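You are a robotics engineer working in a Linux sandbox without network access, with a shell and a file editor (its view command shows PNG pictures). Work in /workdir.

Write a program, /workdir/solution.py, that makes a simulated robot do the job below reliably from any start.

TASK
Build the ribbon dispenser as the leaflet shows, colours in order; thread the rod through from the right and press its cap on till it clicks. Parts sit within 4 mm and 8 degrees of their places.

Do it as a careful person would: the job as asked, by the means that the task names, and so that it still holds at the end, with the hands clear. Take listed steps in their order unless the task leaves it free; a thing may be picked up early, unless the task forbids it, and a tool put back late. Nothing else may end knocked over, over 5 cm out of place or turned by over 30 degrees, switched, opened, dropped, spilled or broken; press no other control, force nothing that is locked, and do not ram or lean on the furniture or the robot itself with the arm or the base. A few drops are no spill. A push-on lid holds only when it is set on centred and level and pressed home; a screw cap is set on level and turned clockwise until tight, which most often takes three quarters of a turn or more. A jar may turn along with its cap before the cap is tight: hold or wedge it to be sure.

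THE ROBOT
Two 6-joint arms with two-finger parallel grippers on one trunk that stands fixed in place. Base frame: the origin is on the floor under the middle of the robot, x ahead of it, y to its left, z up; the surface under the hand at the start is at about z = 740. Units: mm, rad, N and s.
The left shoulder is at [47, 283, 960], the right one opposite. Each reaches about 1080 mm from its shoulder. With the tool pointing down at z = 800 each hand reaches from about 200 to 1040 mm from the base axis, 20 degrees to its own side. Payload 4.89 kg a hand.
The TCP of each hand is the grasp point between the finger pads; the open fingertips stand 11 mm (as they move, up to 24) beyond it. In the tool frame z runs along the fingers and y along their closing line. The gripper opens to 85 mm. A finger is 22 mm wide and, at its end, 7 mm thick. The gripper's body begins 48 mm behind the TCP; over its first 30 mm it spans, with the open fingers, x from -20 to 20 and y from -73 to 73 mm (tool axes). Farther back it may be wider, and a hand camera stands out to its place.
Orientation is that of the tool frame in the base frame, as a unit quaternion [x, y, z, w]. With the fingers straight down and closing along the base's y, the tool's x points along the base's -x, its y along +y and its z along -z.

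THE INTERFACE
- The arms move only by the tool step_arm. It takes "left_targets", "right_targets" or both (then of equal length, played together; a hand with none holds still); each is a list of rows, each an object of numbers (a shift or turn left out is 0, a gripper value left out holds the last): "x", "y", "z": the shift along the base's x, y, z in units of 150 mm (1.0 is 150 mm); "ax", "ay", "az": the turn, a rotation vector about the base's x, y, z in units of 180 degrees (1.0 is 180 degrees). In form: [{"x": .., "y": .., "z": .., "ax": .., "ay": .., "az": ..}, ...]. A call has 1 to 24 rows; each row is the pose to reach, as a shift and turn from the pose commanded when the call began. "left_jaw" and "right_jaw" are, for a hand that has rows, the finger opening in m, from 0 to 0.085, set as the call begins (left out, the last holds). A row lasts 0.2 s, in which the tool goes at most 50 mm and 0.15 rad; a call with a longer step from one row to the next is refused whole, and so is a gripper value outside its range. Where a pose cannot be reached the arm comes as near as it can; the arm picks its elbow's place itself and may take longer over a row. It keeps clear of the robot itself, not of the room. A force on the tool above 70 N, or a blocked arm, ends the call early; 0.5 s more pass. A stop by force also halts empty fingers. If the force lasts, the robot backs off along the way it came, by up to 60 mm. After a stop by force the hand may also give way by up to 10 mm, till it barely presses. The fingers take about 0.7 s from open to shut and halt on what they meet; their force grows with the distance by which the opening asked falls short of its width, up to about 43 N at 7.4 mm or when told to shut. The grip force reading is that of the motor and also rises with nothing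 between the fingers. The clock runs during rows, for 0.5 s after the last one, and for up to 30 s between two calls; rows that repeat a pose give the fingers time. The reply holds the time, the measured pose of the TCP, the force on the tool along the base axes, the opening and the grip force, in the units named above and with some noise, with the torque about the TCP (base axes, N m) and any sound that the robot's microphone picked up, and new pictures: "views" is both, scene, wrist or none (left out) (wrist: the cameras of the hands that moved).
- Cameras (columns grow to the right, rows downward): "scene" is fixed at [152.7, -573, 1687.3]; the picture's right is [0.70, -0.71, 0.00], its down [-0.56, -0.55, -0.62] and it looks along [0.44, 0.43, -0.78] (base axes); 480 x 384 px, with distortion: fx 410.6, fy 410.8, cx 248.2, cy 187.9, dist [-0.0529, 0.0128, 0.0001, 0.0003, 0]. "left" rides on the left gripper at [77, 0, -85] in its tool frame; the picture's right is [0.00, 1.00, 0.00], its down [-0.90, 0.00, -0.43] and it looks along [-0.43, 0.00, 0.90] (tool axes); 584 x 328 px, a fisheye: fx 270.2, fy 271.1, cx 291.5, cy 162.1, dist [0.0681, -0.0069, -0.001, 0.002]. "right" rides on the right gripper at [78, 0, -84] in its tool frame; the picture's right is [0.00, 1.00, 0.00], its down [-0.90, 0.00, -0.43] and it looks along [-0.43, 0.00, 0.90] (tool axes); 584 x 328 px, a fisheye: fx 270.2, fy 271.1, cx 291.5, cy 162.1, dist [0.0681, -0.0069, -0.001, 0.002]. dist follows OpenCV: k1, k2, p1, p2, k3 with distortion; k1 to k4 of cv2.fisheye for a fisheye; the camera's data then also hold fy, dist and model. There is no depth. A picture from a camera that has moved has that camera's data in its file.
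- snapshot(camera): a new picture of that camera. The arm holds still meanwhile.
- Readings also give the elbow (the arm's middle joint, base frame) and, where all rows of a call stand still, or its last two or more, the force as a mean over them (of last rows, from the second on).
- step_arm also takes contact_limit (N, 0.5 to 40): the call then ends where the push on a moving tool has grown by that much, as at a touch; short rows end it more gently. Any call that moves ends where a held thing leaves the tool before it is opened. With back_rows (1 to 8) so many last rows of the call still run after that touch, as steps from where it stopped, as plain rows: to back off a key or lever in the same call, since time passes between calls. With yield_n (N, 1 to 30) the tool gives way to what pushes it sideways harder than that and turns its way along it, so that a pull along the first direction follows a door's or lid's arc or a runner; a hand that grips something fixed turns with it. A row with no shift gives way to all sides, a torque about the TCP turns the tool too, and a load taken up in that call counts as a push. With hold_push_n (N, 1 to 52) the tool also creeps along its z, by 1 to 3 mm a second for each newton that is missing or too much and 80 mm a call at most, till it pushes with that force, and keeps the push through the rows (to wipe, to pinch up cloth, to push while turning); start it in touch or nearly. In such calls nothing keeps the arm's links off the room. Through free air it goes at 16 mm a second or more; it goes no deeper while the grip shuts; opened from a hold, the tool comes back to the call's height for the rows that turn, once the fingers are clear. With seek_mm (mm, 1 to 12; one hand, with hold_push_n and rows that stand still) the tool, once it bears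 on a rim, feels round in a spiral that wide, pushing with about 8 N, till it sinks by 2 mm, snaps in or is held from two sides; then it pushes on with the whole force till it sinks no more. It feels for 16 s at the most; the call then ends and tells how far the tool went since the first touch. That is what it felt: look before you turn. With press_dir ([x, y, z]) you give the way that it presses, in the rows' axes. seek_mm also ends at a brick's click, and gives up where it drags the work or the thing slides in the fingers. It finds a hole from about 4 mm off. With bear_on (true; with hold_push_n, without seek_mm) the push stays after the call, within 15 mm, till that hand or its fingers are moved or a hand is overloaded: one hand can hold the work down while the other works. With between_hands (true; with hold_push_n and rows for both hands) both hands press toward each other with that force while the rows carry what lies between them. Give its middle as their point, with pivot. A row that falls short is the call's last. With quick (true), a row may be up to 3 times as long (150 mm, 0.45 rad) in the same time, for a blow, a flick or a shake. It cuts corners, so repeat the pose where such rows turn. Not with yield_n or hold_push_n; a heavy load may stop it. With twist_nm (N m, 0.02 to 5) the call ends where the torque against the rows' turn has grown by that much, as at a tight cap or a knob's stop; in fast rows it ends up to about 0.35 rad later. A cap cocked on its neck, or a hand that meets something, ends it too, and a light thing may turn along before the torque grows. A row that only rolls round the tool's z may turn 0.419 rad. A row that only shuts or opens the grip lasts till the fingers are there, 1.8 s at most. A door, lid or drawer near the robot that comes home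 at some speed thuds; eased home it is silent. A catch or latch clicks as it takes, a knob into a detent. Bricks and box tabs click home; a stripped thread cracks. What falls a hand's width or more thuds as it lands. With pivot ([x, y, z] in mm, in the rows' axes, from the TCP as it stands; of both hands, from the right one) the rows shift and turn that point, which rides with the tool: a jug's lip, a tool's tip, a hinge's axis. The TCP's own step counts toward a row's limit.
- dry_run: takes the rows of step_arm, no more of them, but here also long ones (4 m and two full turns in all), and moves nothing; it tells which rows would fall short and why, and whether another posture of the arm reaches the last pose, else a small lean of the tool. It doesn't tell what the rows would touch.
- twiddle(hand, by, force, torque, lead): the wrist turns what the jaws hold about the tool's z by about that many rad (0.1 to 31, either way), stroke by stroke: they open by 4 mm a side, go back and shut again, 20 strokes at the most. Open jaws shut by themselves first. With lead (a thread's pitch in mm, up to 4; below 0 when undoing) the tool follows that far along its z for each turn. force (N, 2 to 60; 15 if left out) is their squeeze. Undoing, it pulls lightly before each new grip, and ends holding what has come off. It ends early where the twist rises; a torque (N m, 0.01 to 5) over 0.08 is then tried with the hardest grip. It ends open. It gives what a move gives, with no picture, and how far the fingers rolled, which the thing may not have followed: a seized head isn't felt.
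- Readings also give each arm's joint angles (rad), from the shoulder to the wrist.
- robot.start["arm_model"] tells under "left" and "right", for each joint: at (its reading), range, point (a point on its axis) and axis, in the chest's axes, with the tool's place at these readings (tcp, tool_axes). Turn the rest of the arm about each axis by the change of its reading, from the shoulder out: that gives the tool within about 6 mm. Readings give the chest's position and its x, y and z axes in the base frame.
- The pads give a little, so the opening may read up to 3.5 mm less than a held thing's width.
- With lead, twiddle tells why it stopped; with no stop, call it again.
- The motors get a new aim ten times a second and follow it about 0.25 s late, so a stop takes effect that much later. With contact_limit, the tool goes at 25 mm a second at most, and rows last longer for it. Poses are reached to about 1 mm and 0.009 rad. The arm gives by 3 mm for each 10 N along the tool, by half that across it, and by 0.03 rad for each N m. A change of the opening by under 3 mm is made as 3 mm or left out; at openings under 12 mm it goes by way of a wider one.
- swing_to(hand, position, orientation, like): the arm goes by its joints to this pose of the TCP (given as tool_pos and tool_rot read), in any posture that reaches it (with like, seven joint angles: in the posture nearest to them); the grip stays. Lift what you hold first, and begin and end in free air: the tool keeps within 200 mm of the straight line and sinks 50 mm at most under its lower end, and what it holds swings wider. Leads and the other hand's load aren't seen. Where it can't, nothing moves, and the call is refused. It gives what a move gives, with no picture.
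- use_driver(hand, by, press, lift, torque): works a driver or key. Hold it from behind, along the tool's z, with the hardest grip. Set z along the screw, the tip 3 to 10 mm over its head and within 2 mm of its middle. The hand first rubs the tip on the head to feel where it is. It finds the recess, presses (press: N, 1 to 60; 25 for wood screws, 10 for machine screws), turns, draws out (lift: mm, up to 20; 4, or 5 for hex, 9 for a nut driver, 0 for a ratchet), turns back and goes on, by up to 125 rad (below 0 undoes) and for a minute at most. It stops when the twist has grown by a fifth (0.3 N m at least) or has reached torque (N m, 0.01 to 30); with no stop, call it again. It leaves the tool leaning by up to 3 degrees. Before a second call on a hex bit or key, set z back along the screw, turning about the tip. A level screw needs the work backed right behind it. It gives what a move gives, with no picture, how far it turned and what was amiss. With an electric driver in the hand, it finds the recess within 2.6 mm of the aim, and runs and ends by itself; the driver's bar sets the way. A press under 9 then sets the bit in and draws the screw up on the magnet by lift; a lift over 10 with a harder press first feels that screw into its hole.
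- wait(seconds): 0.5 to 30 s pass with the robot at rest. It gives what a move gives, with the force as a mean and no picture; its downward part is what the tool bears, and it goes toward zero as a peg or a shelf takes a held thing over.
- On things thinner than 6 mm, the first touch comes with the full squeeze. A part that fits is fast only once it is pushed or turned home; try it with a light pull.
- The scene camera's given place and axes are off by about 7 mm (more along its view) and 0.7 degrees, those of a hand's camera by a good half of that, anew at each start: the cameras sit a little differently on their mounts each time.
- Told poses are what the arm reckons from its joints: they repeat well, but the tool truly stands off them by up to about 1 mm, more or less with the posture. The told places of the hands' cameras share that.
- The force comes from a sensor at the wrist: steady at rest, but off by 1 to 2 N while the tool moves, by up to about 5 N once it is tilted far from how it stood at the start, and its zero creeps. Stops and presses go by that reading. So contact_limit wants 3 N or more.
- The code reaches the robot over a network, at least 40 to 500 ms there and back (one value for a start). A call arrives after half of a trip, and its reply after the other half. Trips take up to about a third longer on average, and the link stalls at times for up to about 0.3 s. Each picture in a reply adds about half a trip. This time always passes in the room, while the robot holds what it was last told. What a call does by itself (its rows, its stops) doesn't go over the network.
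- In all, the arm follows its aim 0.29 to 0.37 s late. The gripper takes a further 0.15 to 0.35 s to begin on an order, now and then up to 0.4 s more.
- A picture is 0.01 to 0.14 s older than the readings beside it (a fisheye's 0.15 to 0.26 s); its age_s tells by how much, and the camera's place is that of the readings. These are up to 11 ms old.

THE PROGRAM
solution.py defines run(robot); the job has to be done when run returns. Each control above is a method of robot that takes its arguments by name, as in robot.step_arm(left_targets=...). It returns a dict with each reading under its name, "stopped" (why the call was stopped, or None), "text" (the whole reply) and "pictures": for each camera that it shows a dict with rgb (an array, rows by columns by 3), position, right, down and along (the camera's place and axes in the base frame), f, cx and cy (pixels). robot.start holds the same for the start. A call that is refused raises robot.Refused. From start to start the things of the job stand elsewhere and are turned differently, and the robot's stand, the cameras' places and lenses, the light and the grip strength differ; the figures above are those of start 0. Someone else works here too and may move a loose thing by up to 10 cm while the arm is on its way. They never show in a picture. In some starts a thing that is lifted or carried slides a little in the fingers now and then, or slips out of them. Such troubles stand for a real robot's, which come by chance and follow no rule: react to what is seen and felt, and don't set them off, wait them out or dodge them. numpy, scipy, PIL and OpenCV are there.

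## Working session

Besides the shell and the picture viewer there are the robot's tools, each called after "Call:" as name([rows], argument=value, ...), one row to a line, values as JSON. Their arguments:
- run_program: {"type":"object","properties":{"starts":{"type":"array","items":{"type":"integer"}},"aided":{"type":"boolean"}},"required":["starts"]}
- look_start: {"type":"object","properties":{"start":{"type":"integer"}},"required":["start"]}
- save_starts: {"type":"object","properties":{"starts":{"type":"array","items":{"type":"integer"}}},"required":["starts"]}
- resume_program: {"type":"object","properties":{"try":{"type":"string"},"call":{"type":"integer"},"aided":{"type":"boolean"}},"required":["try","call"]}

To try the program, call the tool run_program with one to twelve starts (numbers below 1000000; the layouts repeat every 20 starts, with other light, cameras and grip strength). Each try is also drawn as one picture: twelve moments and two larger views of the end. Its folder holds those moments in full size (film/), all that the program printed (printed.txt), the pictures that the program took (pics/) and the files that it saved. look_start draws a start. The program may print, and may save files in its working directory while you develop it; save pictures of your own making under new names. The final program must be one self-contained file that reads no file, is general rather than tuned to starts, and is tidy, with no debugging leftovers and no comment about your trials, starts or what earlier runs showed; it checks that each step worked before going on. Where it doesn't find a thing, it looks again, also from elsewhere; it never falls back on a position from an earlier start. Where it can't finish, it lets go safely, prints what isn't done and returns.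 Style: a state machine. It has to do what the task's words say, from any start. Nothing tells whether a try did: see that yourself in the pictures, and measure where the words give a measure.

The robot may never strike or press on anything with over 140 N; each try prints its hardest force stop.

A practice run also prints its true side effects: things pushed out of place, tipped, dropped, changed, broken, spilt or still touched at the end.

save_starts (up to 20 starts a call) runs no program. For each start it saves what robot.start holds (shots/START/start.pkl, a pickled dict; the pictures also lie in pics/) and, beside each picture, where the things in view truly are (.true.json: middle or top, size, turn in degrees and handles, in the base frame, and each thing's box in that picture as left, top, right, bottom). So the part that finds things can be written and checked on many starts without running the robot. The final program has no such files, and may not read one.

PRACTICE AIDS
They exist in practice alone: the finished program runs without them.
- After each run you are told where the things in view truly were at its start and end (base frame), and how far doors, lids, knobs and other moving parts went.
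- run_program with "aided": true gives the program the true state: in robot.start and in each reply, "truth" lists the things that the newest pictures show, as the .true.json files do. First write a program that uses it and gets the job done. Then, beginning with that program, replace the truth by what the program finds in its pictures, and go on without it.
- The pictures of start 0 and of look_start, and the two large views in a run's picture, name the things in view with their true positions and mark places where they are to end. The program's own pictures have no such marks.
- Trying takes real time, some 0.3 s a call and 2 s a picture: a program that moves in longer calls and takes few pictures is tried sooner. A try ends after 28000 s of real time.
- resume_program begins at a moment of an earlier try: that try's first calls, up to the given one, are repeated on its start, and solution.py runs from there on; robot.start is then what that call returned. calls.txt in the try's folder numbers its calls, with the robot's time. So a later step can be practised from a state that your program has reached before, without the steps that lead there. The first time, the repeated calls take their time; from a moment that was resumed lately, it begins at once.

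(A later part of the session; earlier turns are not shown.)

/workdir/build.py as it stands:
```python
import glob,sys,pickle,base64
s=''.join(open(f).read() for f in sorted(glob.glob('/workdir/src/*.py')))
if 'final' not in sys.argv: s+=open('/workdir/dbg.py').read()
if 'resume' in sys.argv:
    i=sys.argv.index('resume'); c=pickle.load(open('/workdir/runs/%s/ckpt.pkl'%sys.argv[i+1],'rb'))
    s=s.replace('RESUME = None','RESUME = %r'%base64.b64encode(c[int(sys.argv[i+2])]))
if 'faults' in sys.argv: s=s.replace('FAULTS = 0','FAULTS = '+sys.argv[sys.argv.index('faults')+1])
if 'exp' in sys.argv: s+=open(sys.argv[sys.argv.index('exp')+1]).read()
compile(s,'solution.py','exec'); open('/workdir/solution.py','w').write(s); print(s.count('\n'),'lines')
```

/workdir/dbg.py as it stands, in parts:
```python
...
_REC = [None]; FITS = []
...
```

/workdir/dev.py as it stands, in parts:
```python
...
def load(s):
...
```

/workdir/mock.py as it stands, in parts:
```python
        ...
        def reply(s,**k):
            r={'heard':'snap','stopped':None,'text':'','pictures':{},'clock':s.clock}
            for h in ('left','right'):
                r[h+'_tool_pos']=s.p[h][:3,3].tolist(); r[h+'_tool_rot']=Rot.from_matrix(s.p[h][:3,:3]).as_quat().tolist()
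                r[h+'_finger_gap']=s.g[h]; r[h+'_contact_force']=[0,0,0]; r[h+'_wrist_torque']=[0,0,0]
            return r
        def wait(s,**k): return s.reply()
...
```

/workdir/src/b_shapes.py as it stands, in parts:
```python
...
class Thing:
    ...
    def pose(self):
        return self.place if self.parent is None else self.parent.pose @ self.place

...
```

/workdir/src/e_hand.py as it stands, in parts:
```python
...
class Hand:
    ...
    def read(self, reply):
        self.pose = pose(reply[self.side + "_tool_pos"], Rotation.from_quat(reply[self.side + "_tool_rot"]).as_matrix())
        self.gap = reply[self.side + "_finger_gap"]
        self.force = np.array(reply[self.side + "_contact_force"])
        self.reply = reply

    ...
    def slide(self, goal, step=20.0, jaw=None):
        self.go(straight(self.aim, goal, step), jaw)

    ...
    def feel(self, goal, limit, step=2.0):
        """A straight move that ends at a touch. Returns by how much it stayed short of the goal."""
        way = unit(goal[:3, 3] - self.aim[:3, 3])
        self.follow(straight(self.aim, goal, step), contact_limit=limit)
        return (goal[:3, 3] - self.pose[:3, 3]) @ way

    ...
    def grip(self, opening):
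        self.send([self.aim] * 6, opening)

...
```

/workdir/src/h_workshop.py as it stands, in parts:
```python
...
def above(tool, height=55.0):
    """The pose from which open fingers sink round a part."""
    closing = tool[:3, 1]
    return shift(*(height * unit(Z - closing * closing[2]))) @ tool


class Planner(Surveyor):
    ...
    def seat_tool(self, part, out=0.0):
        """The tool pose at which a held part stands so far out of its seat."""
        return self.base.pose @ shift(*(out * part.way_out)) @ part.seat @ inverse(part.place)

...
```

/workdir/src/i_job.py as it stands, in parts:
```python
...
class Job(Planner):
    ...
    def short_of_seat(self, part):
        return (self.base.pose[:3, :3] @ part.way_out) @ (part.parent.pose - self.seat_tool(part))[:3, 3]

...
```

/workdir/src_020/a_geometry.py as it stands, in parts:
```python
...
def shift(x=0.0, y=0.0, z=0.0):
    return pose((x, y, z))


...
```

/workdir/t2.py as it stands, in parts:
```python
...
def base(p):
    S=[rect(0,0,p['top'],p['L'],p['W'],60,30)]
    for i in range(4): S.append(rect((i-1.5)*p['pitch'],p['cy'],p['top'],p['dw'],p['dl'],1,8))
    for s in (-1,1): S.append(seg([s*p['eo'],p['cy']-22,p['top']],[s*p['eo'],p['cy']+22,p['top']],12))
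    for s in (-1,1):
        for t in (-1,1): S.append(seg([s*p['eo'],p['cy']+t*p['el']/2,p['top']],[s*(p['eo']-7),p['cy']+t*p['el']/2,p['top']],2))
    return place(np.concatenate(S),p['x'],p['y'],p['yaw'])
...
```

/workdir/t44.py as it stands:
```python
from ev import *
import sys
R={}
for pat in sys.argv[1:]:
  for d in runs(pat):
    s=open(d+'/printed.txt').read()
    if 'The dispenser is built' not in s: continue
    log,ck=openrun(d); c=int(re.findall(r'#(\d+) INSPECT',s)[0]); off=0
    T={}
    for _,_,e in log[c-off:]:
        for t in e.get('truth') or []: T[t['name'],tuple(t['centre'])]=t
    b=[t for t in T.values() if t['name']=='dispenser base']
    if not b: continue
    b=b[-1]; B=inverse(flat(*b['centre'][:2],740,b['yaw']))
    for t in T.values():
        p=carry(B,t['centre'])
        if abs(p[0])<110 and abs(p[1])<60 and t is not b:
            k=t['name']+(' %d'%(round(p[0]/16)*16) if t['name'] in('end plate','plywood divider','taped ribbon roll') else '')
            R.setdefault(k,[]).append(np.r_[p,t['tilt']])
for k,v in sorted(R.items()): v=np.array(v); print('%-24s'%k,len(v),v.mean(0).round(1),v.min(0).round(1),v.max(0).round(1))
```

```bash
cd /workdir && cat dbg.py && cat brief.py && python t44.py 016 019 020 021 2>&1 | tail -30; cat ed.py
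```

```text
# ---------------- development wrapper (not part of the final program)
import pickle as _pickle, time as _time, traceback as _tb
_NAMES = {id(BOARD): 'divider board', id(BASE): 'dispenser base', id(END_PLATE): 'end plate', id(DIVIDER): 'plywood divider', id(ROLL): 'taped ribbon roll',
          id(ROD): 'headed rod', id(CAP): 'rod cap', id(GUIDE): 'ribbon guide'}
class _Rec:
    def __init__(s, r):
        s.r = r; s.start = r.start; s.Refused = r.Refused; s.log = []; s.n = 0; s.truth = []; s.keep('start', {}, r.start)
    def keep(s, name, kw, d):
        e = dict(d); e['pictures'] = {k: dict(p, rgb=None) for k, p in (d.get('pictures') or {}).items()}
        s.log.append((name, kw, e))
        if d.get('pictures'): s.truth = d.get('truth') or []
        snd = [l for l in d.get('text', '').split('\n') if 'sound' in l.lower() or 'heard' in l.lower() or 'microphone' in l.lower()]
        if d.get('stopped') and 'as much as was asked' not in d['stopped'] or snd: print('   #%d' % s.n, str(d.get('stopped'))[:150], snd)
    def __getattr__(s, name):
        def call(**kw):
            s.n += 1
            try: d = getattr(s.r, name)(**kw)
            except s.Refused as e:
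                s.log.append((name, kw, {'refused': str(e)})); raise
            s.keep(name, kw, d); return d
        return call
_REC = [None]; FITS = []
_solve = Fit.solve
def _logged(self):
    g = self.pose; _solve(self); rec = _REC[0]; name = _NAMES.get(id(self.shape))
    if name:
        m = carry(self.pose, self.shape.middle); ts = [t for t in rec.truth if t['name'] == name]; s = ''
        if ts:
            t = min(ts, key=lambda t: np.linalg.norm(m - t['centre']))
            s = 'err %s tilt %s' % (np.round(m - t['centre'], 1).tolist(), t['tilt'])
            if name in ('divider board', 'dispenser base', 'ribbon guide', 'end plate', 'plywood divider'): s += ' dyaw %.1f' % ((yaw_of(self.pose) - t['yaw'] + 90) % 180 - 90)
        d = untwist(inverse(g) @ self.pose)
        print('     f%d #%d %s v%d sc %.2f n%d d%s r%s %s' % (len(FITS), rec.n, name.split()[-1], len(self.views), self.score, self.count, d[:3].round(1).tolist(), np.degrees(d[3:]).round(1).tolist(), s))
    FITS.append(self if getattr(rec.r, 'offline', False) is True else None)
    return self
Fit.solve = _logged
import io as _io, base64 as _b64, zlib as _zlib
_SHAPES = {k: v for k, v in globals().items() if isinstance(v, Shape) or k == 'EYE'}
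class _P(_pickle.Pickler):
    def persistent_id(s, o):
        if isinstance(o, _Rec): return 'robot'
        if isinstance(o, type) and o is _REC[0].Refused: return 'refused'
        if isinstance(o, type) and globals().get(o.__name__) is o and o.__module__ == Job.__module__: return 'g:' + o.__name__
        if type(o) is type(unit): return next(('r:' + k for k, v in RIBBONS.items() if v is o), None) or ('g:' + o.__name__ if globals().get(o.__name__) is o else None)
        if isinstance(o, View) or isinstance(o, Exception) or isinstance(o, dict) and 'pictures' in o: return 'none'
        if isinstance(o, State): return 's:' + o.name
        return next(('g:' + k for k, v in _SHAPES.items() if v is o), None)
class _U(_pickle.Unpickler):
    def persistent_load(s, k):
        return _REC[0] if k == 'robot' else _REC[0].Refused if k == 'refused' else None if k == 'none' else State[k[2:]] if k[0] == 's' else RIBBONS[k[2:]] if k[0] == 'r' else globals()[k[2:]]
CKPT = {}; JOB = [None]; _STATE = [None]
def _wrap(state):
    name = state.name.lower(); inner = getattr(Job, name)
    def outer(self):
        JOB[0] = self; rec = _REC[0]; _STATE[0] = name
        if name not in ('next',): print('#%d %s %s' % (rec.n, state.name, self.part.name if self.part else ''))
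        if name not in ('survey', 'recover'):
            b = _io.BytesIO(); _P(b).dump((state, self)); CKPT.setdefault(rec.n, _zlib.compress(b.getvalue()))
        return inner(self)
    setattr(Job, name, outer)
for _s in State:
    if _s is not State.DONE: _wrap(_s)
FAULTS = 0; FIRST = [1, 1, 1, 7, 7, 12]
def _trace(name):
    inner = getattr(Hand, name)
    def outer(self, *a, **k):
        r = inner(self, *a, **k); job = JOB[0]
        if job and job.part and self.load is job.part and job.part is not job.base and _STATE[0] in ('lower', 'thread', 'press'):
            print('     %s short %.1f F %s %s' % (name, job.short_of_seat(job.part), (job.base.pose[:3, :3].T @ (self.force - self.unloaded)).round(1), self.reply.get('heard') or ''))
        return r
    setattr(Hand, name, outer)
_trace('feel'); _trace('rub')
_go = Hand.go; _HIT = {}; _RNG = []
def _faulty(self, poses, jaw=None):
    job = JOB[0]
    if FAULTS and self.load is job.part and self.load and _STATE[0] in ('lift', 'carry', 'line_up'):
        if not _RNG: _RNG.append(np.random.default_rng(int(abs(job.boards[0].middle[0]) * 100000))); _RNG.append(_RNG[0].choice(FIRST))
        r = _RNG[0]; load = self.load; i = job.parts.index(load)
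        if i not in _HIT:
            hit = i >= _RNG[1] and r.random() < FAULTS * (2 if i > 11 else 1)
            _HIT[i] = int(r.integers(0, 26 if i < 7 else 48 if i < 12 else (10, 24, 16)[i - 12])) if hit else 10 ** 6
        k = _HIT[i]; _HIT[i] -= len(poses)
        if 0 <= k < len(poses):
            if k: _go(self, poses[:k])
            at = load.middle.round(); self.load = None; self.send((poses[k:k + 3] + [poses[-1]] * 3)[:3], load.hold.width + 20); self.load = load; self.grip(0)
            print('FAULT: dropped', load.name, _STATE[0], 'row', k, 'of', len(poses), 'at', at, 'base', carry(inverse(job.base.pose), at).round(), 'up', load.pose[2, :3].round(1))
            if self.gap > 1.5: return _go(self, poses[min(k + 2, len(poses) - 1):], None)
            raise Setback('injected slip')
    return _go(self, poses, jaw)
Hand.go = _faulty
_plan = Planner.plan
def _planned(self, part, seat):
    g, spot = _plan(self, part, seat)
    if g is None: print('     plan: none, up', part.pose[2, :3].round(2), part.middle.round()); return g, spot
    k = [h is g.hold for h in part.holds].index(True)
    if k > (part is self.rod) or spot is not None: print('     plan: hold', k, g.hand.side, 'merit %.0f' % g.merit, 'up', part.pose[2, :3].round(2), 'spot', None if spot is None else spot[:3, 3].round())
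    return g, spot
Planner.plan = _planned
RESUME = None
def run(robot):
    rec = _REC[0] = _Rec(robot); t0 = _time.time(); c0 = _time.process_time()
    try:
        if RESUME:
            state, job = _U(_io.BytesIO(_zlib.decompress(_b64.b64decode(RESUME)))).load(); job.views = []; job.attempts = 0
            for h in (job.left, job.right): h.read(robot.start)
            globals().get('experiment', lambda job: job.work(state))(job)
        else: Job(rec).work()
    except Exception: print(_tb.format_exc()[-900:])
    print('END calls', rec.n, 'real %.0f cpu %.0f' % (_time.time() - t0, _time.process_time() - c0), 'clock', [e['clock'] for _, _, e in rec.log if 'clock' in e][-1])
    if getattr(robot, 'offline', False) is not True: print(' ' * 2450 + '.'); _pickle.dump(rec.log, open('log.pkl', 'wb')); _pickle.dump(CKPT, open('ckpt.pkl', 'wb'))
import sys,glob,re
for d in sorted(glob.glob(f'runs/{sys.argv[1]}*'),key=lambda d:(d.split('_')[0],int(re.findall(r'\d+',d)[-1]))):
    L=[l for l in open(d+'/printed.txt').read().split('\n') if l.strip(' .=')]; out=[]; n=0; seen={}
    for l in L:
        m=re.match(r'#(\d+) (\w+)',l)
        if m: n=m[1]
        if re.match(r'[A-Z_]+: |Not |Traceback|\w*Error|     plan',l) and 'injected' not in l or 'left the tool' in l or m and m[2]=='PUSH':
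            l=re.sub(r' +',' ',l.strip()).replace('the ','').replace('is not where it was','lost').replace('dropped ','')[:125]; k=re.sub(r'[-\d. ]+','',l)
            seen[k]=seen.get(k,0)+1
            if seen[k]<4 or 'FAULT' in l: out.append(f'{n} {l}')
    print('==',d[5:],L[-1][4:]); print('\n'.join('  '+o for o in out))
end plate -80            20 [-82.    8.1  44.    0. ] [-83.   7.  44.   0.] [-81.   9.  44.   1.]
end plate 80             20 [82.   7.8 44.   0. ] [82.  7. 44.  0.] [82.  9. 44.  0.]
headed rod               20 [ 3.2  8.1 49.  90. ] [ 3.  7. 49. 90.] [ 4.  9. 49. 90.]
plywood divider -16      20 [-16.   8.  41.   0.] [-17.   7.  41.   0.] [-15.   9.  41.   0.]
plywood divider -48      20 [-48.1   8.   41.    0. ] [-49.   7.  41.   0.] [-48.   9.  41.   0.]
plywood divider 16       20 [16.   7.9 41.   0. ] [15.  7. 41.  0.] [17.  9. 41.  0.]
plywood divider 48       20 [47.8  7.8 41.   0.2] [47.  7. 41.  0.] [49.  9. 41.  1.]
ribbon guide             20 [ -0.2 -42.   35.    0. ] [ -1. -43.  35.   0.] [  0. -41.  35.   0.]
rod cap                  20 [-96.2   8.2  49.   90. ] [-97.   7.  49.  90.] [-96.   9.  49.  90.]
taped ribbon roll -32    20 [-32.3   8.   50.   90. ] [-33.   7.  50.  90.] [-31.   9.  50.  90.]
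taped ribbon roll -64    20 [-64.1   8.1  50.   90. ] [-65.   7.  50.  90.] [-63.   9.  50.  90.]
taped ribbon roll 0      20 [-0.5  8.  50.  90. ] [-2.  7. 50. 89.] [ 0.  9. 50. 90.]
taped ribbon roll 32     20 [31.7  7.8 50.  90. ] [31.  6. 50. 90.] [32.  9. 50. 90.]
taped ribbon roll 64     20 [62.7  7.8 50.  90. ] [62.  7. 50. 90.] [64.  9. 50. 90.]
def sub(f,a,b,n=1):
    import glob; f=glob.glob('/workdir/src/'+f+'*')[0] if len(f)==1 else f
    s=open(f).read(); assert s.count(a)>=1,(f,a); s=s.replace(a,b) if n==0 else s.replace(a,b,n); open(f,'w').write(s)
def between(f,a,b,new):
    import glob; f=glob.glob('/workdir/src/'+f+'*')[0] if len(f)==1 else f
    s=open(f).read(); i=s.index(a); j=s.index(b,i) if b else len(s); open(f,'w').write(s[:i]+new+s[j:])
```

```bash
cd /workdir && python build.py && time (seq 0 19 | xargs -P2 -I{} sh -c 'python mock.py {} 2>&1 | tail -1')
```

```text
2246 lines
0 calls 270 pics 97 clock 723 cpu 22
1 calls 287 pics 101 clock 773 cpu 25
2 calls 283 pics 101 clock 754 cpu 23
3 calls 289 pics 101 clock 783 cpu 25
4 calls 290 pics 101 clock 789 cpu 27
5 calls 286 pics 101 clock 762 cpu 24
6 calls 287 pics 101 clock 765 cpu 24
7 calls 287 pics 101 clock 773 cpu 26
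8 calls 271 pics 97 clock 719 cpu 23
9 calls 290 pics 101 clock 783 cpu 25
10 calls 289 pics 100 clock 790 cpu 25
11 calls 288 pics 101 clock 770 cpu 23
12 calls 301 pics 105 clock 820 cpu 26
13 calls 287 pics 101 clock 779 cpu 24
14 calls 288 pics 101 clock 777 cpu 27
15 calls 289 pics 101 clock 789 cpu 26
16 calls 287 pics 101 clock 769 cpu 25
17 calls 286 pics 101 clock 775 cpu 26
18 calls 291 pics 101 clock 799 cpu 24
19 calls 285 pics 101 clock 765 cpu 24
real	8m7.994s
user	15m16.717s
sys	0m33.265s
```

```bash
cd /workdir && ls runs | tail -20; ls runs/021_start37; python - <<'E'
import json,glob
d=json.load(open(glob.glob('shots/0/pics/*scene.true.json')[0])) if glob.glob('shots/0/pics/*scene.true.json') else None
print(type(d)); 
for t in (d if isinstance(d,list) else d.get('things',[]))[:30]: print({k:v for k,v in t.items() if k!='box'})
E
```

```text
020_start29
020_start30
020_start31
020_start33
020_start34
020_start35
020_start36
021_start37
021_start38
021_start39
021_start40
021_start41
021_start42
021_start43
021_start44
021_start45
021_start46
021_start51
021_start52
022_start40
calls.txt
ckpt.pkl
film
film.png
log.pkl
pics
printed.txt
solution.py
<class 'dict'>
{'name': 'dispenser base', 'centre': [592.0, -64.0, 758.0], 'size': [210.0, 110.0, 36.0], 'yaw': -110.0, 'tilt': 0, 'foot_top_z': [740.0, 776.0]}
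{'name': 'end plate', 'centre': [632.0, 324.0, 776.0], 'size': [8.0, 50.0, 63.0], 'yaw': -94.0, 'tilt': 0, 'foot_top_z': [744.0, 807.0]}
{'name': 'end plate', 'centre': [627.0, 263.0, 776.0], 'size': [8.0, 50.0, 63.0], 'yaw': -94.0, 'tilt': 0, 'foot_top_z': [744.0, 807.0]}
{'name': 'plywood divider', 'centre': [712.0, 318.0, 773.0], 'size': [4.0, 40.0, 58.0], 'yaw': -94.0, 'tilt': 0, 'foot_top_z': [744.0, 802.0]}
{'name': 'plywood divider', 'centre': [707.0, 264.0, 773.0], 'size': [4.0, 40.0, 58.0], 'yaw': -94.0, 'tilt': 0, 'foot_top_z': [744.0, 802.0]}
{'name': 'plywood divider', 'centre': [703.0, 210.0, 773.0], 'size': [4.0, 40.0, 58.0], 'yaw': -94.0, 'tilt': 0, 'foot_top_z': [744.0, 802.0]}
{'name': 'plywood divider', 'centre': [699.0, 156.0, 773.0], 'size': [4.0, 40.0, 58.0], 'yaw': -94.0, 'tilt': 0, 'foot_top_z': [744.0, 802.0]}
{'name': 'taped ribbon roll', 'centre': [703.0, -273.0, 763.0], 'size': [57.0, 57.0, 25.0], 'yaw': 11.0, 'tilt': 25, 'foot_top_z': [738.0, 788.0]}
{'name': 'taped ribbon roll', 'centre': [546.0, -296.0, 766.0], 'size': [57.0, 57.0, 25.0], 'yaw': -168.0, 'tilt': 0, 'foot_top_z': [754.0, 779.0]}
{'name': 'taped ribbon roll', 'centre': [439.0, -217.0, 759.0], 'size': [57.0, 57.0, 25.0], 'yaw': 5.0, 'tilt': 14, 'foot_top_z': [740.0, 779.0]}
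{'name': 'taped ribbon roll', 'centre': [556.0, -377.0, 766.0], 'size': [57.0, 57.0, 25.0], 'yaw': 170.0, 'tilt': 0, 'foot_top_z': [754.0, 779.0]}
{'name': 'taped ribbon roll', 'centre': [662.0, -538.0, 752.0], 'size': [57.0, 57.0, 25.0], 'yaw': -49.0, 'tilt': 0, 'foot_top_z': [740.0, 765.0]}
{'name': 'headed rod', 'centre': [463.0, -363.0, 768.0], 'size': [22.0, 22.0, 202.0], 'yaw': -92.0, 'tilt': 90, 'foot_top_z': [757.0, 779.0]}
{'name': 'ribbon guide', 'centre': [508.0, 196.0, 767.0], 'size': [196.0, 16.0, 26.0], 'yaw': 86.0, 'tilt': 0, 'foot_top_z': [754.0, 780.0]}
{'name': 'rod cap', 'centre': [642.0, 215.0, 764.0], 'size': [22.0, 22.0, 20.0], 'yaw': 139.0, 'tilt': 0, 'foot_top_z': [754.0, 774.0]}
{'name': 'ribbon board', 'centre': [565.0, -358.0, 755.0], 'size': [230.0, 260.0, 30.0], 'yaw': -88.0, 'tilt': 0, 'foot_top_z': [740.0, 770.0]}
```

View /workdir/runs/021_start37/film.png

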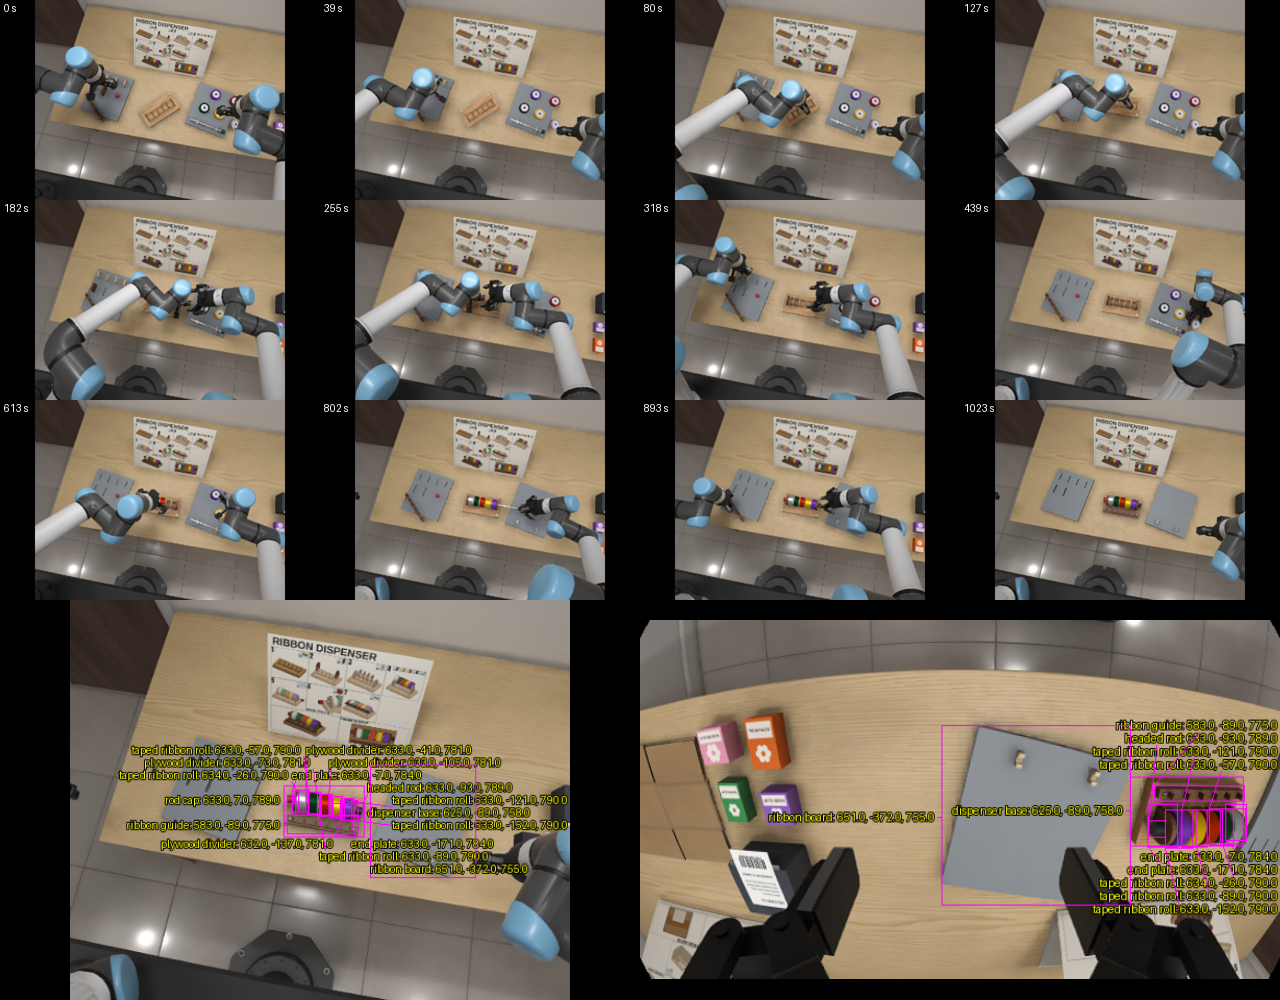

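```bash
cd /workdir && cat ev.py | head -40; cat > t45.py <<'E'
import pickle,sys,re,numpy as np
for run in sys.argv[1:]:
    log=pickle.load(open(f'runs/{run}/log.pkl','rb'))
    txt=open(f'runs/{run}/printed.txt').read()
    marks=[(int(m[1]),m[2]) for m in re.finditer(r'^#(\d+) (\w+)',txt,re.M)]
    t0=[n for n,s in marks if s=='THREAD'][-1]; t1=[n for n,s in marks if s=='FREE_ROD'][-1]
    print('==',run,[(n,s) for n,s in marks if t0<=n<=t1+8])
    B=None
    for i,(name,kw,e) in enumerate(log):
        tr={t['name']:t for t in (e.get('truth') or [])} if e.get('pictures') else {}
        if 'dispenser base' in tr: B=tr['dispenser base']
        if not t0<=i<=t1+14 or 'clock' not in e: continue
        a=np.radians(B['yaw']); ux=np.array([np.cos(a),np.sin(a),0]); 
        if ux[1]>0: ux=-ux
        rel=lambda p: round(float((np.array(p)-B['centre'])@ux),1)
        print(i,'L' if 'left_targets' in kw else 'R','Rx',rel(e['right_tool_pos']),'Lx',rel(e['left_tool_pos']),'FR',round(float(np.array(e['right_contact_force'])@ux),1),'FL',round(float(np.array(e['left_contact_force'])@ux),1),'gap',e['right_finger_gap'],{k:rel(tr[k]['centre']) for k in ('headed rod','rod cap') if k in tr},e.get('heard') or '')
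E
python t45.py 021_start37 021_start38 | cut -c1-200
```

```text
"""events(pattern, STATE) -> (run, call, job, views, truths) from checkpoints, with the current solution.py's code."""
import pickle,glob,io,zlib,re,numpy as np,cv2
from tools import sheet
ns={'__name__':'sol'}; exec(compile(open('/workdir/solution.py').read(),'solution.py','exec'),ns)
ns['Fit'].solve=ns['_solve']
globals().update({k:v for k,v in ns.items() if not k.startswith('__')}); __all__=None; del __all__
np.set_printoptions(precision=2,suppress=True,linewidth=200)
class _R:
    Refused=Exception; start={}
def runs(pat): return sorted(glob.glob(f'/workdir/runs/{pat}*'),key=lambda d:(d.split('_')[0],int(re.findall(r'\d+',d)[-1])))
def openrun(d):
    log=pickle.load(open(d+'/log.pkl','rb')); ck=pickle.load(open(d+'/ckpt.pkl','rb'))
    files={c:sorted(glob.glob(d+f'/pics/*_{c}.png'),key=lambda f:int(f.split('/')[-1].split('_')[0])) for c in ('left','right','scene')}
    for _,_,e in log:
        for c,p in e.get('pictures',{}).items(): p['file']=files[c].pop(0) if files[c] else None
    return log,ck
def getjob(ck,call):
    _REC[0]=_Rec(_R()); s,j=_U(io.BytesIO(zlib.decompress(ck[call]))).load(); j.left.partner,j.right.partner=j.right,j.left; return s,j
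def getview(job,e):
    (side,p),=e['pictures'].items(); h=getattr(job,side); o='left' if side=='right' else 'right'
    v=View(dict(p,rgb=cv2.imread(p['file'])[...,::-1]),h.camera,e[side+'_finger_gap']); v.side=side; v.truth=e.get('truth')
    v.blockers=[(gripper_shape(round(e[o+'_finger_gap'])),pose(e[o+'_tool_pos'],Rotation.from_quat(e[o+'_tool_rot']).as_matrix()))]
    for hh in (job.left,job.right): hh.read(e)
    return v
def events(pat,state,name=''):
    for d in runs(pat):
        try: log,ck=openrun(d)
        except FileNotFoundError: continue
        marks=[(int(m[1]),m[2],m[3]) for m in re.finditer(r'^#(\d+) (\w+) (.*)$',open(d+'/printed.txt').read(),re.M)]
        for (c,st,nm),(c2,_,_) in zip(marks,marks[1:]+[(len(log)-1,0,0)]):
            if st==state and re.search(name,nm):
                _,job=getjob(ck,c)
                if job.part is None or job.part.name!=nm: job.part=next(p for p in job.parts if not p.done)
                yield d.split('/')[-1],c,job,[getview(job,log[i][2]) for i in range(c+1,c2+1) if log[i][2].get('pictures')]
def draw(v,items,sc=2,crop=None,blockers=(),at=None):
    im=cv2.resize(v.rgb.clip(0,255).astype(np.uint8),None,fx=sc,fy=sc,interpolation=cv2.INTER_CUBIC); U=[]
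    for k,(sh,T) in enumerate(items):
        e=Edges(v,sh,T,list(blockers)+[it for j,it in enumerate(items) if j!=k],2)
        if not e.count: continue
        o,r=e.nearest(2)
== 021_start37 [(329, 'THREAD'), (336, 'LOCATE'), (342, 'TAKE'), (347, 'LIFT'), (349, 'CARRY'), (350, 'LINE_UP'), (354, 'PRESS'), (357, 'RELEASE'), (359, 'FREE_ROD'), (362, 'LOCATE')]
329 R Rx 306.3 Lx -568.9 FR -0.7 FL -1.0 gap 22.1 {} 
330 R Rx 267.0 Lx -568.8 FR -0.5 FL -1.1 gap 22.1 {} 
331 R Rx 227.1 Lx -568.8 FR -0.6 FL -0.8 gap 22.1 {} 
332 R Rx 186.8 Lx -568.9 FR -0.9 FL -0.6 gap 22.1 {} 
333 R Rx 146.9 Lx -568.8 FR -0.3 FL -0.9 gap 22.1 {} 
334 R Rx 111.9 Lx -568.8 FR 1.1 FL -0.9 gap 22.1 {} 
335 R Rx 111.9 Lx -568.8 FR 0.8 FL -1.1 gap 22.1 {'headed rod': 1.0, 'rod cap': -262.0} 
336 L Rx 111.8 Lx -568.8 FR 1.0 FL -0.8 gap 22.1 {'headed rod': 1.0, 'rod cap': -262.0} 
337 L Rx 111.9 Lx -255.6 FR 0.2 FL -1.1 gap 22.1 {} 
338 L Rx 111.8 Lx -255.5 FR 0.5 FL -1.3 gap 22.1 {'headed rod': 1.0, 'rod cap': -262.0} 
339 L Rx 111.8 Lx -263.5 FR 0.8 FL -0.8 gap 22.1 {} 
340 L Rx 111.8 Lx -263.5 FR 0.5 FL -1.1 gap 22.1 {'headed rod': 1.0, 'rod cap': -262.0} 
341 L Rx 111.8 Lx -271.2 FR 0.3 FL -1.0 gap 22.1 {} 
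342 L Rx 111.8 Lx -271.0 FR 0.6 FL -1.1 gap 22.1 {'headed rod': 1.0, 'rod cap': -262.0} 
343 L Rx 111.8 Lx -265.6 FR 0.4 FL -1.9 gap 22.1 {} 
344 L Rx 111.8 Lx -265.6 FR 0.3 FL -1.1 gap 22.1 {'headed rod': 1.0, 'rod cap': -262.0} 
345 L Rx 111.8 Lx -264.7 FR 0.3 FL -1.1 gap 22.1 {} 
346 L Rx 111.8 Lx -264.4 FR 0.5 FL -1.7 gap 22.1 {} 
347 L Rx 111.8 Lx -265.3 FR 0.3 FL -1.8 gap 22.1 {} 
348 L Rx 111.8 Lx -265.1 FR 0.3 FL -1.3 gap 22.1 {} 
349 L Rx 111.8 Lx -265.1 FR 0.2 FL -1.4 gap 22.1 {} 
350 L Rx 111.8 Lx -142.6 FR 0.0 FL -3.3 gap 22.1 {} 
351 R Rx 111.8 Lx -142.5 FR 0.1 FL -3.4 gap 22.1 {'headed rod': 1.0, 'rod cap': -125.0} 
352 L Rx 111.8 Lx -142.5 FR 0.2 FL -3.6 gap 22.1 {'headed rod': 1.0, 'rod cap': -125.0} 
353 L Rx 111.7 Lx -143.6 FR -0.1 FL -3.3 gap 22.1 {} 
354 L Rx 111.7 Lx -136.8 FR 0.0 FL -2.5 gap 22.1 {} 
355 L Rx 113.3 Lx -115.2 FR 4.6 FL -8.9 gap 22.1 {} 
356 L Rx 116.1 Lx -111.4 FR -1.2 FL -4.2 gap 22.1 {} snap
357 L Rx 115.7 Lx -111.8 FR -3.7 FL -0.5 gap 22.1 {} 
358 L Rx 116.1 Lx -111.8 FR -2.5 FL -2.6 gap 22.1 {} 
359 L Rx 116.1 Lx -111.9 FR -2.5 FL -2.9 gap 22.1 {} 
360 R Rx 111.7 Lx -111.9 FR 0.2 FL -2.6 gap 22.1 {} 
361 R Rx 110.9 Lx -111.9 FR -0.9 FL -2.8 gap 34.3 {} 
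362 R Rx 111.2 Lx -111.9 FR -1.1 FL -2.7 gap 34.3 {} 
363 L Rx 111.1 Lx -369.2 FR -1.1 FL -1.3 gap 34.3 {} 
364 L Rx 111.1 Lx -368.9 FR -1.1 FL -1.0 gap 34.3 {'headed rod': 4.0, 'rod cap': -96.0} 
365 L Rx 111.1 Lx -375.8 FR -1.4 FL -1.0 gap 34.3 {} 
366 L Rx 111.2 Lx -376.0 FR -1.2 FL -1.3 gap 34.3 {'headed rod': 4.0, 'rod cap': -96.0} 
367 L Rx 111.1 Lx -384.2 FR -1.0 FL -0.8 gap 34.3 {} 
368 L Rx 111.0 Lx -384.0 FR -1.0 FL -0.2 gap 34.3 {'headed rod': 4.0, 'rod cap': -96.0} 
369 L Rx 111.1 Lx -374.2 FR -1.1 FL -1.7 gap 34.3 {} 
370 L Rx 111.1 Lx -374.2 FR -0.9 FL -1.2 gap 34.3 {'headed rod': 4.0, 'rod cap': -96.0} 
371 L Rx 111.1 Lx -374.2 FR -1.0 FL -1.4 gap 34.3 {} 
372 L Rx 111.1 Lx -373.9 FR -1.1 FL -1.2 gap 34.3 {} 
373 L Rx 111.1 Lx -373.9 FR -1.1 FL -0.7 gap 34.3 {} 
== 021_start38 [(455, 'THREAD'), (462, 'LOCATE'), (468, 'TAKE'), (473, 'LIFT'), (475, 'CARRY'), (476, 'LINE_UP'), (480, 'PRESS'), (484, 'RELEASE'), (486, 'FREE_ROD'), (489, 'LOCATE')]
455 R Rx 305.9 Lx -518.1 FR -1.0 FL -1.6 gap 22.0 {} 
456 R Rx 266.2 Lx -518.1 FR -0.7 FL -1.6 gap 22.0 {} 
457 R Rx 226.0 Lx -518.1 FR -1.0 FL -1.4 gap 22.0 {} 
458 R Rx 186.9 Lx -518.2 FR -1.5 FL -1.5 gap 22.0 {} 
459 R Rx 146.5 Lx -518.1 FR -0.3 FL -1.6 gap 22.0 {} 
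460 R Rx 111.3 Lx -518.1 FR -0.9 FL -1.4 gap 22.0 {} 
461 R Rx 111.2 Lx -518.1 FR -0.9 FL -1.5 gap 22.0 {'headed rod': 2.0, 'rod cap': -200.0} 
462 L Rx 111.2 Lx -518.1 FR -1.0 FL -1.5 gap 22.0 {'headed rod': 2.0, 'rod cap': -200.0} 
463 L Rx 111.1 Lx -192.4 FR -1.0 FL -2.0 gap 22.0 {} 
464 L Rx 111.1 Lx -192.5 FR -1.3 FL -2.1 gap 22.0 {'headed rod': 1.0, 'rod cap': -200.0} 
465 L Rx 111.4 Lx -226.6 FR -0.9 FL -1.4 gap 22.0 {} 
466 L Rx 111.3 Lx -226.6 FR -1.0 FL -1.2 gap 22.0 {'headed rod': 2.0, 'rod cap': -200.0} 
467 L Rx 111.3 Lx -208.6 FR -0.3 FL -1.6 gap 22.0 {} 
468 L Rx 111.3 Lx -208.5 FR -0.5 FL -1.4 gap 22.0 {'headed rod': 2.0, 'rod cap': -200.0} 
469 L Rx 111.3 Lx -202.6 FR -0.2 FL -3.2 gap 22.0 {} 
470 L Rx 111.3 Lx -202.7 FR -0.2 FL -3.2 gap 22.0 {'headed rod': 2.0, 'rod cap': -200.0} 
471 L Rx 111.3 Lx -202.7 FR -0.2 FL -3.2 gap 22.0 {} 
472 L Rx 111.3 Lx -202.5 FR -0.2 FL -2.8 gap 22.0 {} 
473 L Rx 111.3 Lx -202.5 FR -0.4 FL -3.0 gap 22.0 {} 
474 L Rx 111.3 Lx -202.5 FR -0.5 FL -2.6 gap 22.0 {} 
475 L Rx 111.3 Lx -203.1 FR -0.8 FL -2.6 gap 22.0 {} 
476 L Rx 111.3 Lx -144.0 FR -0.1 FL -2.6 gap 22.0 {} 
477 R Rx 111.3 Lx -143.9 FR -0.5 FL -2.6 gap 22.0 {'headed rod': 2.0, 'rod cap': -127.0} 
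478 L Rx 111.3 Lx -143.9 FR -0.7 FL -2.4 gap 22.0 {'headed rod': 2.0, 'rod cap': -127.0} 
479 L Rx 111.3 Lx -143.2 FR -0.2 FL -2.2 gap 22.0 {} 
480 L Rx 111.3 Lx -135.7 FR -0.7 FL -2.6 gap 22.0 {} 
481 R Rx 110.6 Lx -135.7 FR 2.2 FL -2.4 gap 22.0 {} 
482 L Rx 111.8 Lx -115.1 FR 5.8 FL -9.1 gap 22.0 {} 
483 L Rx 114.5 Lx -111.2 FR -1.0 FL -2.3 gap 22.0 {} snap
484 L Rx 114.6 Lx -111.1 FR -1.5 FL -1.8 gap 22.0 {} 
485 L Rx 114.8 Lx -112.0 FR -1.3 FL -2.1 gap 22.0 {} 
486 L Rx 114.8 Lx -111.6 FR -1.8 FL -2.4 gap 22.0 {} 
487 R Rx 111.0 Lx -111.7 FR -0.2 FL -2.5 gap 22.0 {} 
488 R Rx 111.0 Lx -111.7 FR -0.9 FL -2.7 gap 34.4 {} 
489 R Rx 111.3 Lx -111.7 FR -1.0 FL -2.2 gap 34.4 {} 
490 L Rx 111.3 Lx -365.8 FR -1.0 FL -1.4 gap 34.4 {} 
491 L Rx 111.3 Lx -365.3 FR -0.6 FL -1.6 gap 34.4 {'headed rod': 4.0, 'rod cap': -96.0} 
492 L Rx 111.4 Lx -372.5 FR -0.9 FL -0.6 gap 34.4 {} 
493 L Rx 111.2 Lx -372.6 FR -1.2 FL -0.1 gap 34.4 {'headed rod': 4.0, 'rod cap': -96.0} 
494 L Rx 111.3 Lx -380.3 FR -0.6 FL -2.0 gap 34.4 {} 
495 L Rx 111.2 Lx -380.0 FR -0.5 FL -1.6 gap 34.4 {'headed rod': 4.0, 'rod cap': -96.0} 
496 L Rx 111.2 Lx -381.5 FR -0.7 FL -2.3 gap 34.4 {} 
497 L Rx 111.2 Lx -381.4 FR -0.4 FL -1.7 gap 34.4 {'headed rod': 4.0, 'rod cap': -96.0} 
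498 L Rx 111.3 Lx -381.6 FR -0.6 FL -1.7 gap 34.4 {} 
499 L Rx 111.3 Lx -380.0 FR -0.6 FL -1.0 gap 34.4 {} 
500 L Rx 111.3 Lx -380.0 FR -0.7 FL -1.1 gap 34.4 {} 
```

```bash
cd /workdir && cat > e4.py <<'E'

def experiment(job):
    rec=_REC[0]
    def show(tag):
        rec.snapshot(camera='scene'); tr={t['name']:t for t in rec.truth}
        B=tr['dispenser base']; ux=job.base.pose[:3,0]
        rel=lambda p: round(float((np.array(p)-B['centre'])@ux),1)
        print(tag,'Rx',rel(job.right.pose[:3,3]),'aim',rel(job.right.aim[:3,3]),'F',round(float(job.right.force@ux),1),{k:(rel(tr[k]['centre']),tr[k]['centre']) for k in ('headed rod','rod cap') if k in tr},B['centre'],'short %.1f'%job.short_of_seat(job.rod) if job.right.load else '')
    show('start')
    for out in (2,0.5,-1,-2.5):
        job.right.feel(job.seat_tool(job.rod,out),4,1); show('felt %s %s'%(out,job.right.reply['stopped']))
    job.right.grip(34); show('open')
    job.right.slide(above(job.right.aim,60),15); show('up')
    rec.wait(seconds=5); show('later')
E
python build.py resume 021_start37 359 exp e4.py
```

```text
2260 lines
```

Call:
resume_program(try="021_start37", call=359, aided=true)

```text
start 37: the program ran to its end; ended at 885 s after 15 calls; force stops 0; side effects: none; picture: runs/023_start37/film.png
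truly, at the start (base frame, mm): dispenser base middle [598.0, -80.0, 758.0], turned 133.0 degrees; end plate middle [656.0, 312.0, 776.0], turned -99.0 degrees; end plate middle [646.0, 252.0, 776.0], turned -99.0 degrees; plywood divider middle [735.0, 300.0, 773.0], turned -99.0 degrees; plywood divider middle [727.0, 246.0, 773.0], turned -99.0 degrees; plywood divider middle [718.0, 193.0, 773.0], turned -99.0 degrees; plywood divider middle [710.0, 140.0, 773.0], turned -99.0 degrees; taped ribbon roll middle [585.0, -504.0, 759.0], turned -159.0 degrees; taped ribbon roll middle [646.0, -325.0, 766.0], turned -102.0 degrees; taped ribbon roll middle [714.0, -493.0, 766.0], turned 1.0 degrees; taped ribbon roll middle [627.0, -413.0, 766.0], turned -102.0 degrees; taped ribbon roll middle [734.0, -380.0, 766.0], turned -14.0 degrees; headed rod middle [551.0, -352.0, 768.0], turned -103.0 degrees; ribbon guide middle [546.0, 285.0, 767.0], turned -135.0 degrees; rod cap middle [634.0, 173.0, 764.0], turned -99.0 degrees; divider board middle [638.0, 233.0, 747.0], turned -99.0 degrees
truly, at the end (base frame, mm): dispenser base middle [625.0, -89.0, 758.0], turned -90.0 degrees; end plate middle [633.0, -7.0, 784.0], turned -90.0 degrees; end plate middle [633.0, -171.0, 784.0], turned -90.0 degrees; plywood divider middle [632.0, -137.0, 781.0], turned -90.0 degrees; plywood divider middle [633.0, -105.0, 781.0], turned -90.0 degrees; plywood divider middle [633.0, -73.0, 781.0], turned -90.0 degrees; plywood divider middle [633.0, -41.0, 781.0], turned -90.0 degrees; taped ribbon roll middle [634.0, -26.0, 790.0], turned 180.0 degrees; taped ribbon roll middle [633.0, -57.0, 790.0], turned 0.0 degrees; taped ribbon roll middle [633.0, -89.0, 790.0], turned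 180.0 degrees; taped ribbon roll middle [633.0, -121.0, 790.0], turned 0.0 degrees; taped ribbon roll middle [633.0, -152.0, 790.0], turned 180.0 degrees; headed rod middle [633.0, -92.0, 789.0], turned -89.0 degrees; ribbon guide middle [546.0, 285.0, 767.0], turned -134.0 degrees; rod cap middle [633.0, 7.0, 789.0], turned 0.0 degrees; ribbon board middle [651.0, -372.0, 755.0], turned -102.0 degrees
ort -1.1
END calls 15 real 16 cpu 0 clock 885.0
                                                                                                                                                                                                                                                                                                                                                                                                                                                                                                                                                                                                                                                                                                                                                                                                                                                                                                                                                                                                                                                                                                                                                                                                                                                                                                                                                                                                                                                                                                                                                                                                                                                                                                                                                                                                                                                                                                                                                                                                                         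                                                                                                                                                                                                                                                                                                                                                                                                                                                                                                                         .
```

```bash
cd /workdir && cut -c1-250 runs/023_start37/printed.txt | grep -v '^ *\.$'
```

```text
start Rx 115.7 aim 116.1 F -2.5 {'headed rod': (5.0, [634.0, -94.0, 790.0]), 'rod cap': (-94.0, [634.0, 5.0, 790.0])} [625.0, -89.0, 758.0] short 4.8
felt 2 None Rx 112.7 aim 112.9 F -1.1 {'headed rod': (2.0, [633.0, -91.0, 791.0]), 'rod cap': (-97.0, [633.0, 8.0, 791.0])} [625.0, -89.0, 758.0] short 1.8
felt 0.5 None Rx 111.6 aim 111.4 F 0.9 {'headed rod': (1.0, [633.0, -90.0, 790.0]), 'rod cap': (-98.0, [633.0, 9.0, 791.0])} [625.0, -89.0, 758.0] short 0.7
felt -1 None Rx 110.8 aim 109.9 F 3.7 {'headed rod': (-0.0, [633.0, -89.0, 790.0]), 'rod cap': (-99.0, [633.0, 10.0, 789.0])} [625.0, -89.0, 758.0] short -0.1
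felt -2.5 stopped in row 2 (right hand): the force on the tool changed by as much as was asked; the commanded pose now lies on the row's line, as far along as the tool got Rx 111.1 aim 109.7 F 1.0 {'headed rod': (1.0, [633.0, -90.0, 790.0]), 'rod cap
open Rx 110.1 aim 109.7 F -1.1 {'headed rod': (3.0, [633.0, -92.0, 789.0]), 'rod cap': (-96.0, [633.0, 7.0, 789.0])} [625.0, -89.0, 758.0] short -0.8
up Rx 109.8 aim 109.8 F -1.0 {'headed rod': (3.0, [633.0, -92.0, 789.0]), 'rod cap': (-96.0, [633.0, 7.0, 789.0])} [625.0, -89.0, 758.0] short -1.1
later Rx 109.8 aim 109.8 F -1.0 {'headed rod': (3.0, [633.0, -92.0, 789.0]), 'rod cap': (-96.0, [633.0, 7.0, 789.0])} [625.0, -89.0, 758.0] short -1.1
END calls 15 real 16 cpu 0 clock 885.0
                                                                                                                                                                                                                                                          
```

```bash
cd /workdir && cat > e4.py <<'E'

def experiment(job):
    rec=_REC[0]
    def show(tag):
        rec.snapshot(camera='scene'); tr={t['name']:t for t in rec.truth}
        B=tr['dispenser base']; ux=job.base.pose[:3,0]
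        rel=lambda p: round(float((np.array(p)-B['centre'])@ux),1)
        print(tag,'Rx',rel(job.right.pose[:3,3]),'aim',rel(job.right.aim[:3,3]),'F',(job.base.pose[:3,:3].T@job.right.force).round(1),{k:(rel(tr[k]['centre']),tr[k]['centre'][2]) for k in ('headed rod','rod cap') if k in tr},'gap',job.right.gap)
    show('start')
    h=job.right
    h.feel(job.seat_tool(job.rod,1.6),4,1); show('felt')
    h.grip(24); show('open 24')
    h.grip(34); show('open 34')
    h.grip(0); show('shut')
    h.slide(shift(*(-1.2*job.base.pose[:3,0]))@shift(z=-1.3)@h.aim,1); show('moved in and down')
    h.grip(34); show('open 34')
    h.grip(0); show('shut')
    h.slide(shift(*(-1.0*job.base.pose[:3,0]))@h.aim,1); show('moved in')
    h.grip(34); show('open 34')
    job.right.slide(above(job.right.aim,60),15); show('up')
    print(' '*2500+'.')
E
python build.py resume 021_start37 359 exp e4.py
```

```text
2267 lines
```

Call:
resume_program(try="021_start37", call=359, aided=true)

```text
start 37: the program ran to its end; ended at 891 s after 21 calls; force stops 0; side effects: none; picture: runs/024_start37/film.png
truly, at the start (base frame, mm): dispenser base middle [598.0, -80.0, 758.0], turned 133.0 degrees; end plate middle [656.0, 312.0, 776.0], turned -99.0 degrees; end plate middle [646.0, 252.0, 776.0], turned -99.0 degrees; plywood divider middle [735.0, 300.0, 773.0], turned -99.0 degrees; plywood divider middle [727.0, 246.0, 773.0], turned -99.0 degrees; plywood divider middle [718.0, 193.0, 773.0], turned -99.0 degrees; plywood divider middle [710.0, 140.0, 773.0], turned -99.0 degrees; taped ribbon roll middle [585.0, -504.0, 759.0], turned -159.0 degrees; taped ribbon roll middle [646.0, -325.0, 766.0], turned -102.0 degrees; taped ribbon roll middle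 [714.0, -493.0, 766.0], turned 1.0 degrees; taped ribbon roll middle [627.0, -413.0, 766.0], turned -102.0 degrees; taped ribbon roll middle [734.0, -380.0, 766.0], turned -14.0 degrees; headed rod middle [551.0, -352.0, 768.0], turned -103.0 degrees; ribbon guide middle [546.0, 285.0, 767.0], turned -135.0 degrees; rod cap middle [634.0, 173.0, 764.0], turned -99.0 degrees; divider board middle [638.0, 233.0, 747.0], turned -99.0 degrees
truly, at the end (base frame, mm): dispenser base middle [625.0, -89.0, 758.0], turned -90.0 degrees; end plate middle [633.0, -8.0, 784.0], turned -90.0 degrees; end plate middle [633.0, -171.0, 784.0], turned -90.0 degrees; plywood divider middle [632.0, -137.0, 781.0], turned -90.0 degrees; plywood divider middle [633.0, -105.0, 781.0], turned -90.0 degrees; plywood divider middle [633.0, -73.0, 781.0], turned -90.0 degrees; plywood divider middle [633.0, -41.0, 781.0], turned -90.0 degrees; taped ribbon roll middle [634.0, -26.0, 790.0], turned 180.0 degrees; taped ribbon roll middle [633.0, -57.0, 790.0], turned 0.0 degrees; taped ribbon roll middle [633.0, -89.0, 790.0], turned 180.0 degrees; taped ribbon roll middle [633.0, -121.0, 790.0], turned 0.0 degrees; taped ribbon roll middle [633.0, -152.0, 790.0], turned 180.0 degrees; headed rod middle [633.0, -92.0, 789.0], turned -124.0 degrees; ribbon guide middle [546.0, 285.0, 767.0], turned -134.0 degrees; rod cap middle [634.0, 7.0, 790.0], turned 0.0 degrees; ribbon board middle [651.0, -372.0, 755.0], turned -102.0 degrees
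       .
END calls 21 real 20 cpu 0 clock 891.2
                                                                                                                                                                                                                                                                                                                                                                                                                                                                                                                                                                                                                                                                                                                                                                                                                                                                                                                                                                                                                                                                                                                                                                                                                                                                                                                                                                                                                                                                                                                                                                                                                                                                                                                                                                                                                                                                                                                                                                                                                                                                                                                                                                                                                                                                                                                                                                                                                                                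                                                                                                  .
```

```bash
cd /workdir && cut -c1-250 runs/024_start37/printed.txt | grep -v '^ *\.\?$'
```

```text
start Rx 115.7 aim 116.1 F [-2.5  1.9 -2.5] {'headed rod': (5.0, 790.0), 'rod cap': (-94.0, 790.0)} gap 22.1
felt Rx 112.5 aim 112.5 F [-0.8  2.2 -2.3] {'headed rod': (2.0, 791.0), 'rod cap': (-97.0, 791.0)} gap 22.1
open 24 Rx 112.5 aim 112.5 F [-0.9  2.2 -1.7] {'headed rod': (3.0, 789.0), 'rod cap': (-96.0, 790.0)} gap 23.7
open 34 Rx 112.5 aim 112.5 F [-0.8  2.3 -1.9] {'headed rod': (3.0, 789.0), 'rod cap': (-96.0, 790.0)} gap 34.3
shut Rx 112.5 aim 112.5 F [-0.9  2.2 -1.8] {'headed rod': (3.0, 789.0), 'rod cap': (-96.0, 790.0)} gap 22.1
moved in and down Rx 111.5 aim 111.3 F [0.7 1.7 2.9] {'headed rod': (2.0, 790.0), 'rod cap': (-97.0, 790.0)} gap 22.1
open 34 Rx 111.5 aim 111.3 F [-0.8  2.3 -1.5] {'headed rod': (3.0, 789.0), 'rod cap': (-96.0, 790.0)} gap 34.3
shut Rx 111.5 aim 111.3 F [-0.9  2.3 -1.3] {'headed rod': (3.0, 789.0), 'rod cap': (-96.0, 789.0)} gap 22.1
moved in Rx 111.0 aim 110.3 F [0.8 1.8 3.2] {'headed rod': (2.0, 790.0), 'rod cap': (-97.0, 790.0)} gap 22.1
open 34 Rx 111.0 aim 110.3 F [-0.9  2.4 -1.6] {'headed rod': (3.0, 789.0), 'rod cap': (-96.0, 790.0)} gap 34.3
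up Rx 109.8 aim 109.8 F [-1.3  2.3 -1.8] {'headed rod': (3.0, 789.0), 'rod cap': (-96.0, 790.0)} gap 34.3
END calls 21 real 20 cpu 0 clock 891.2
```

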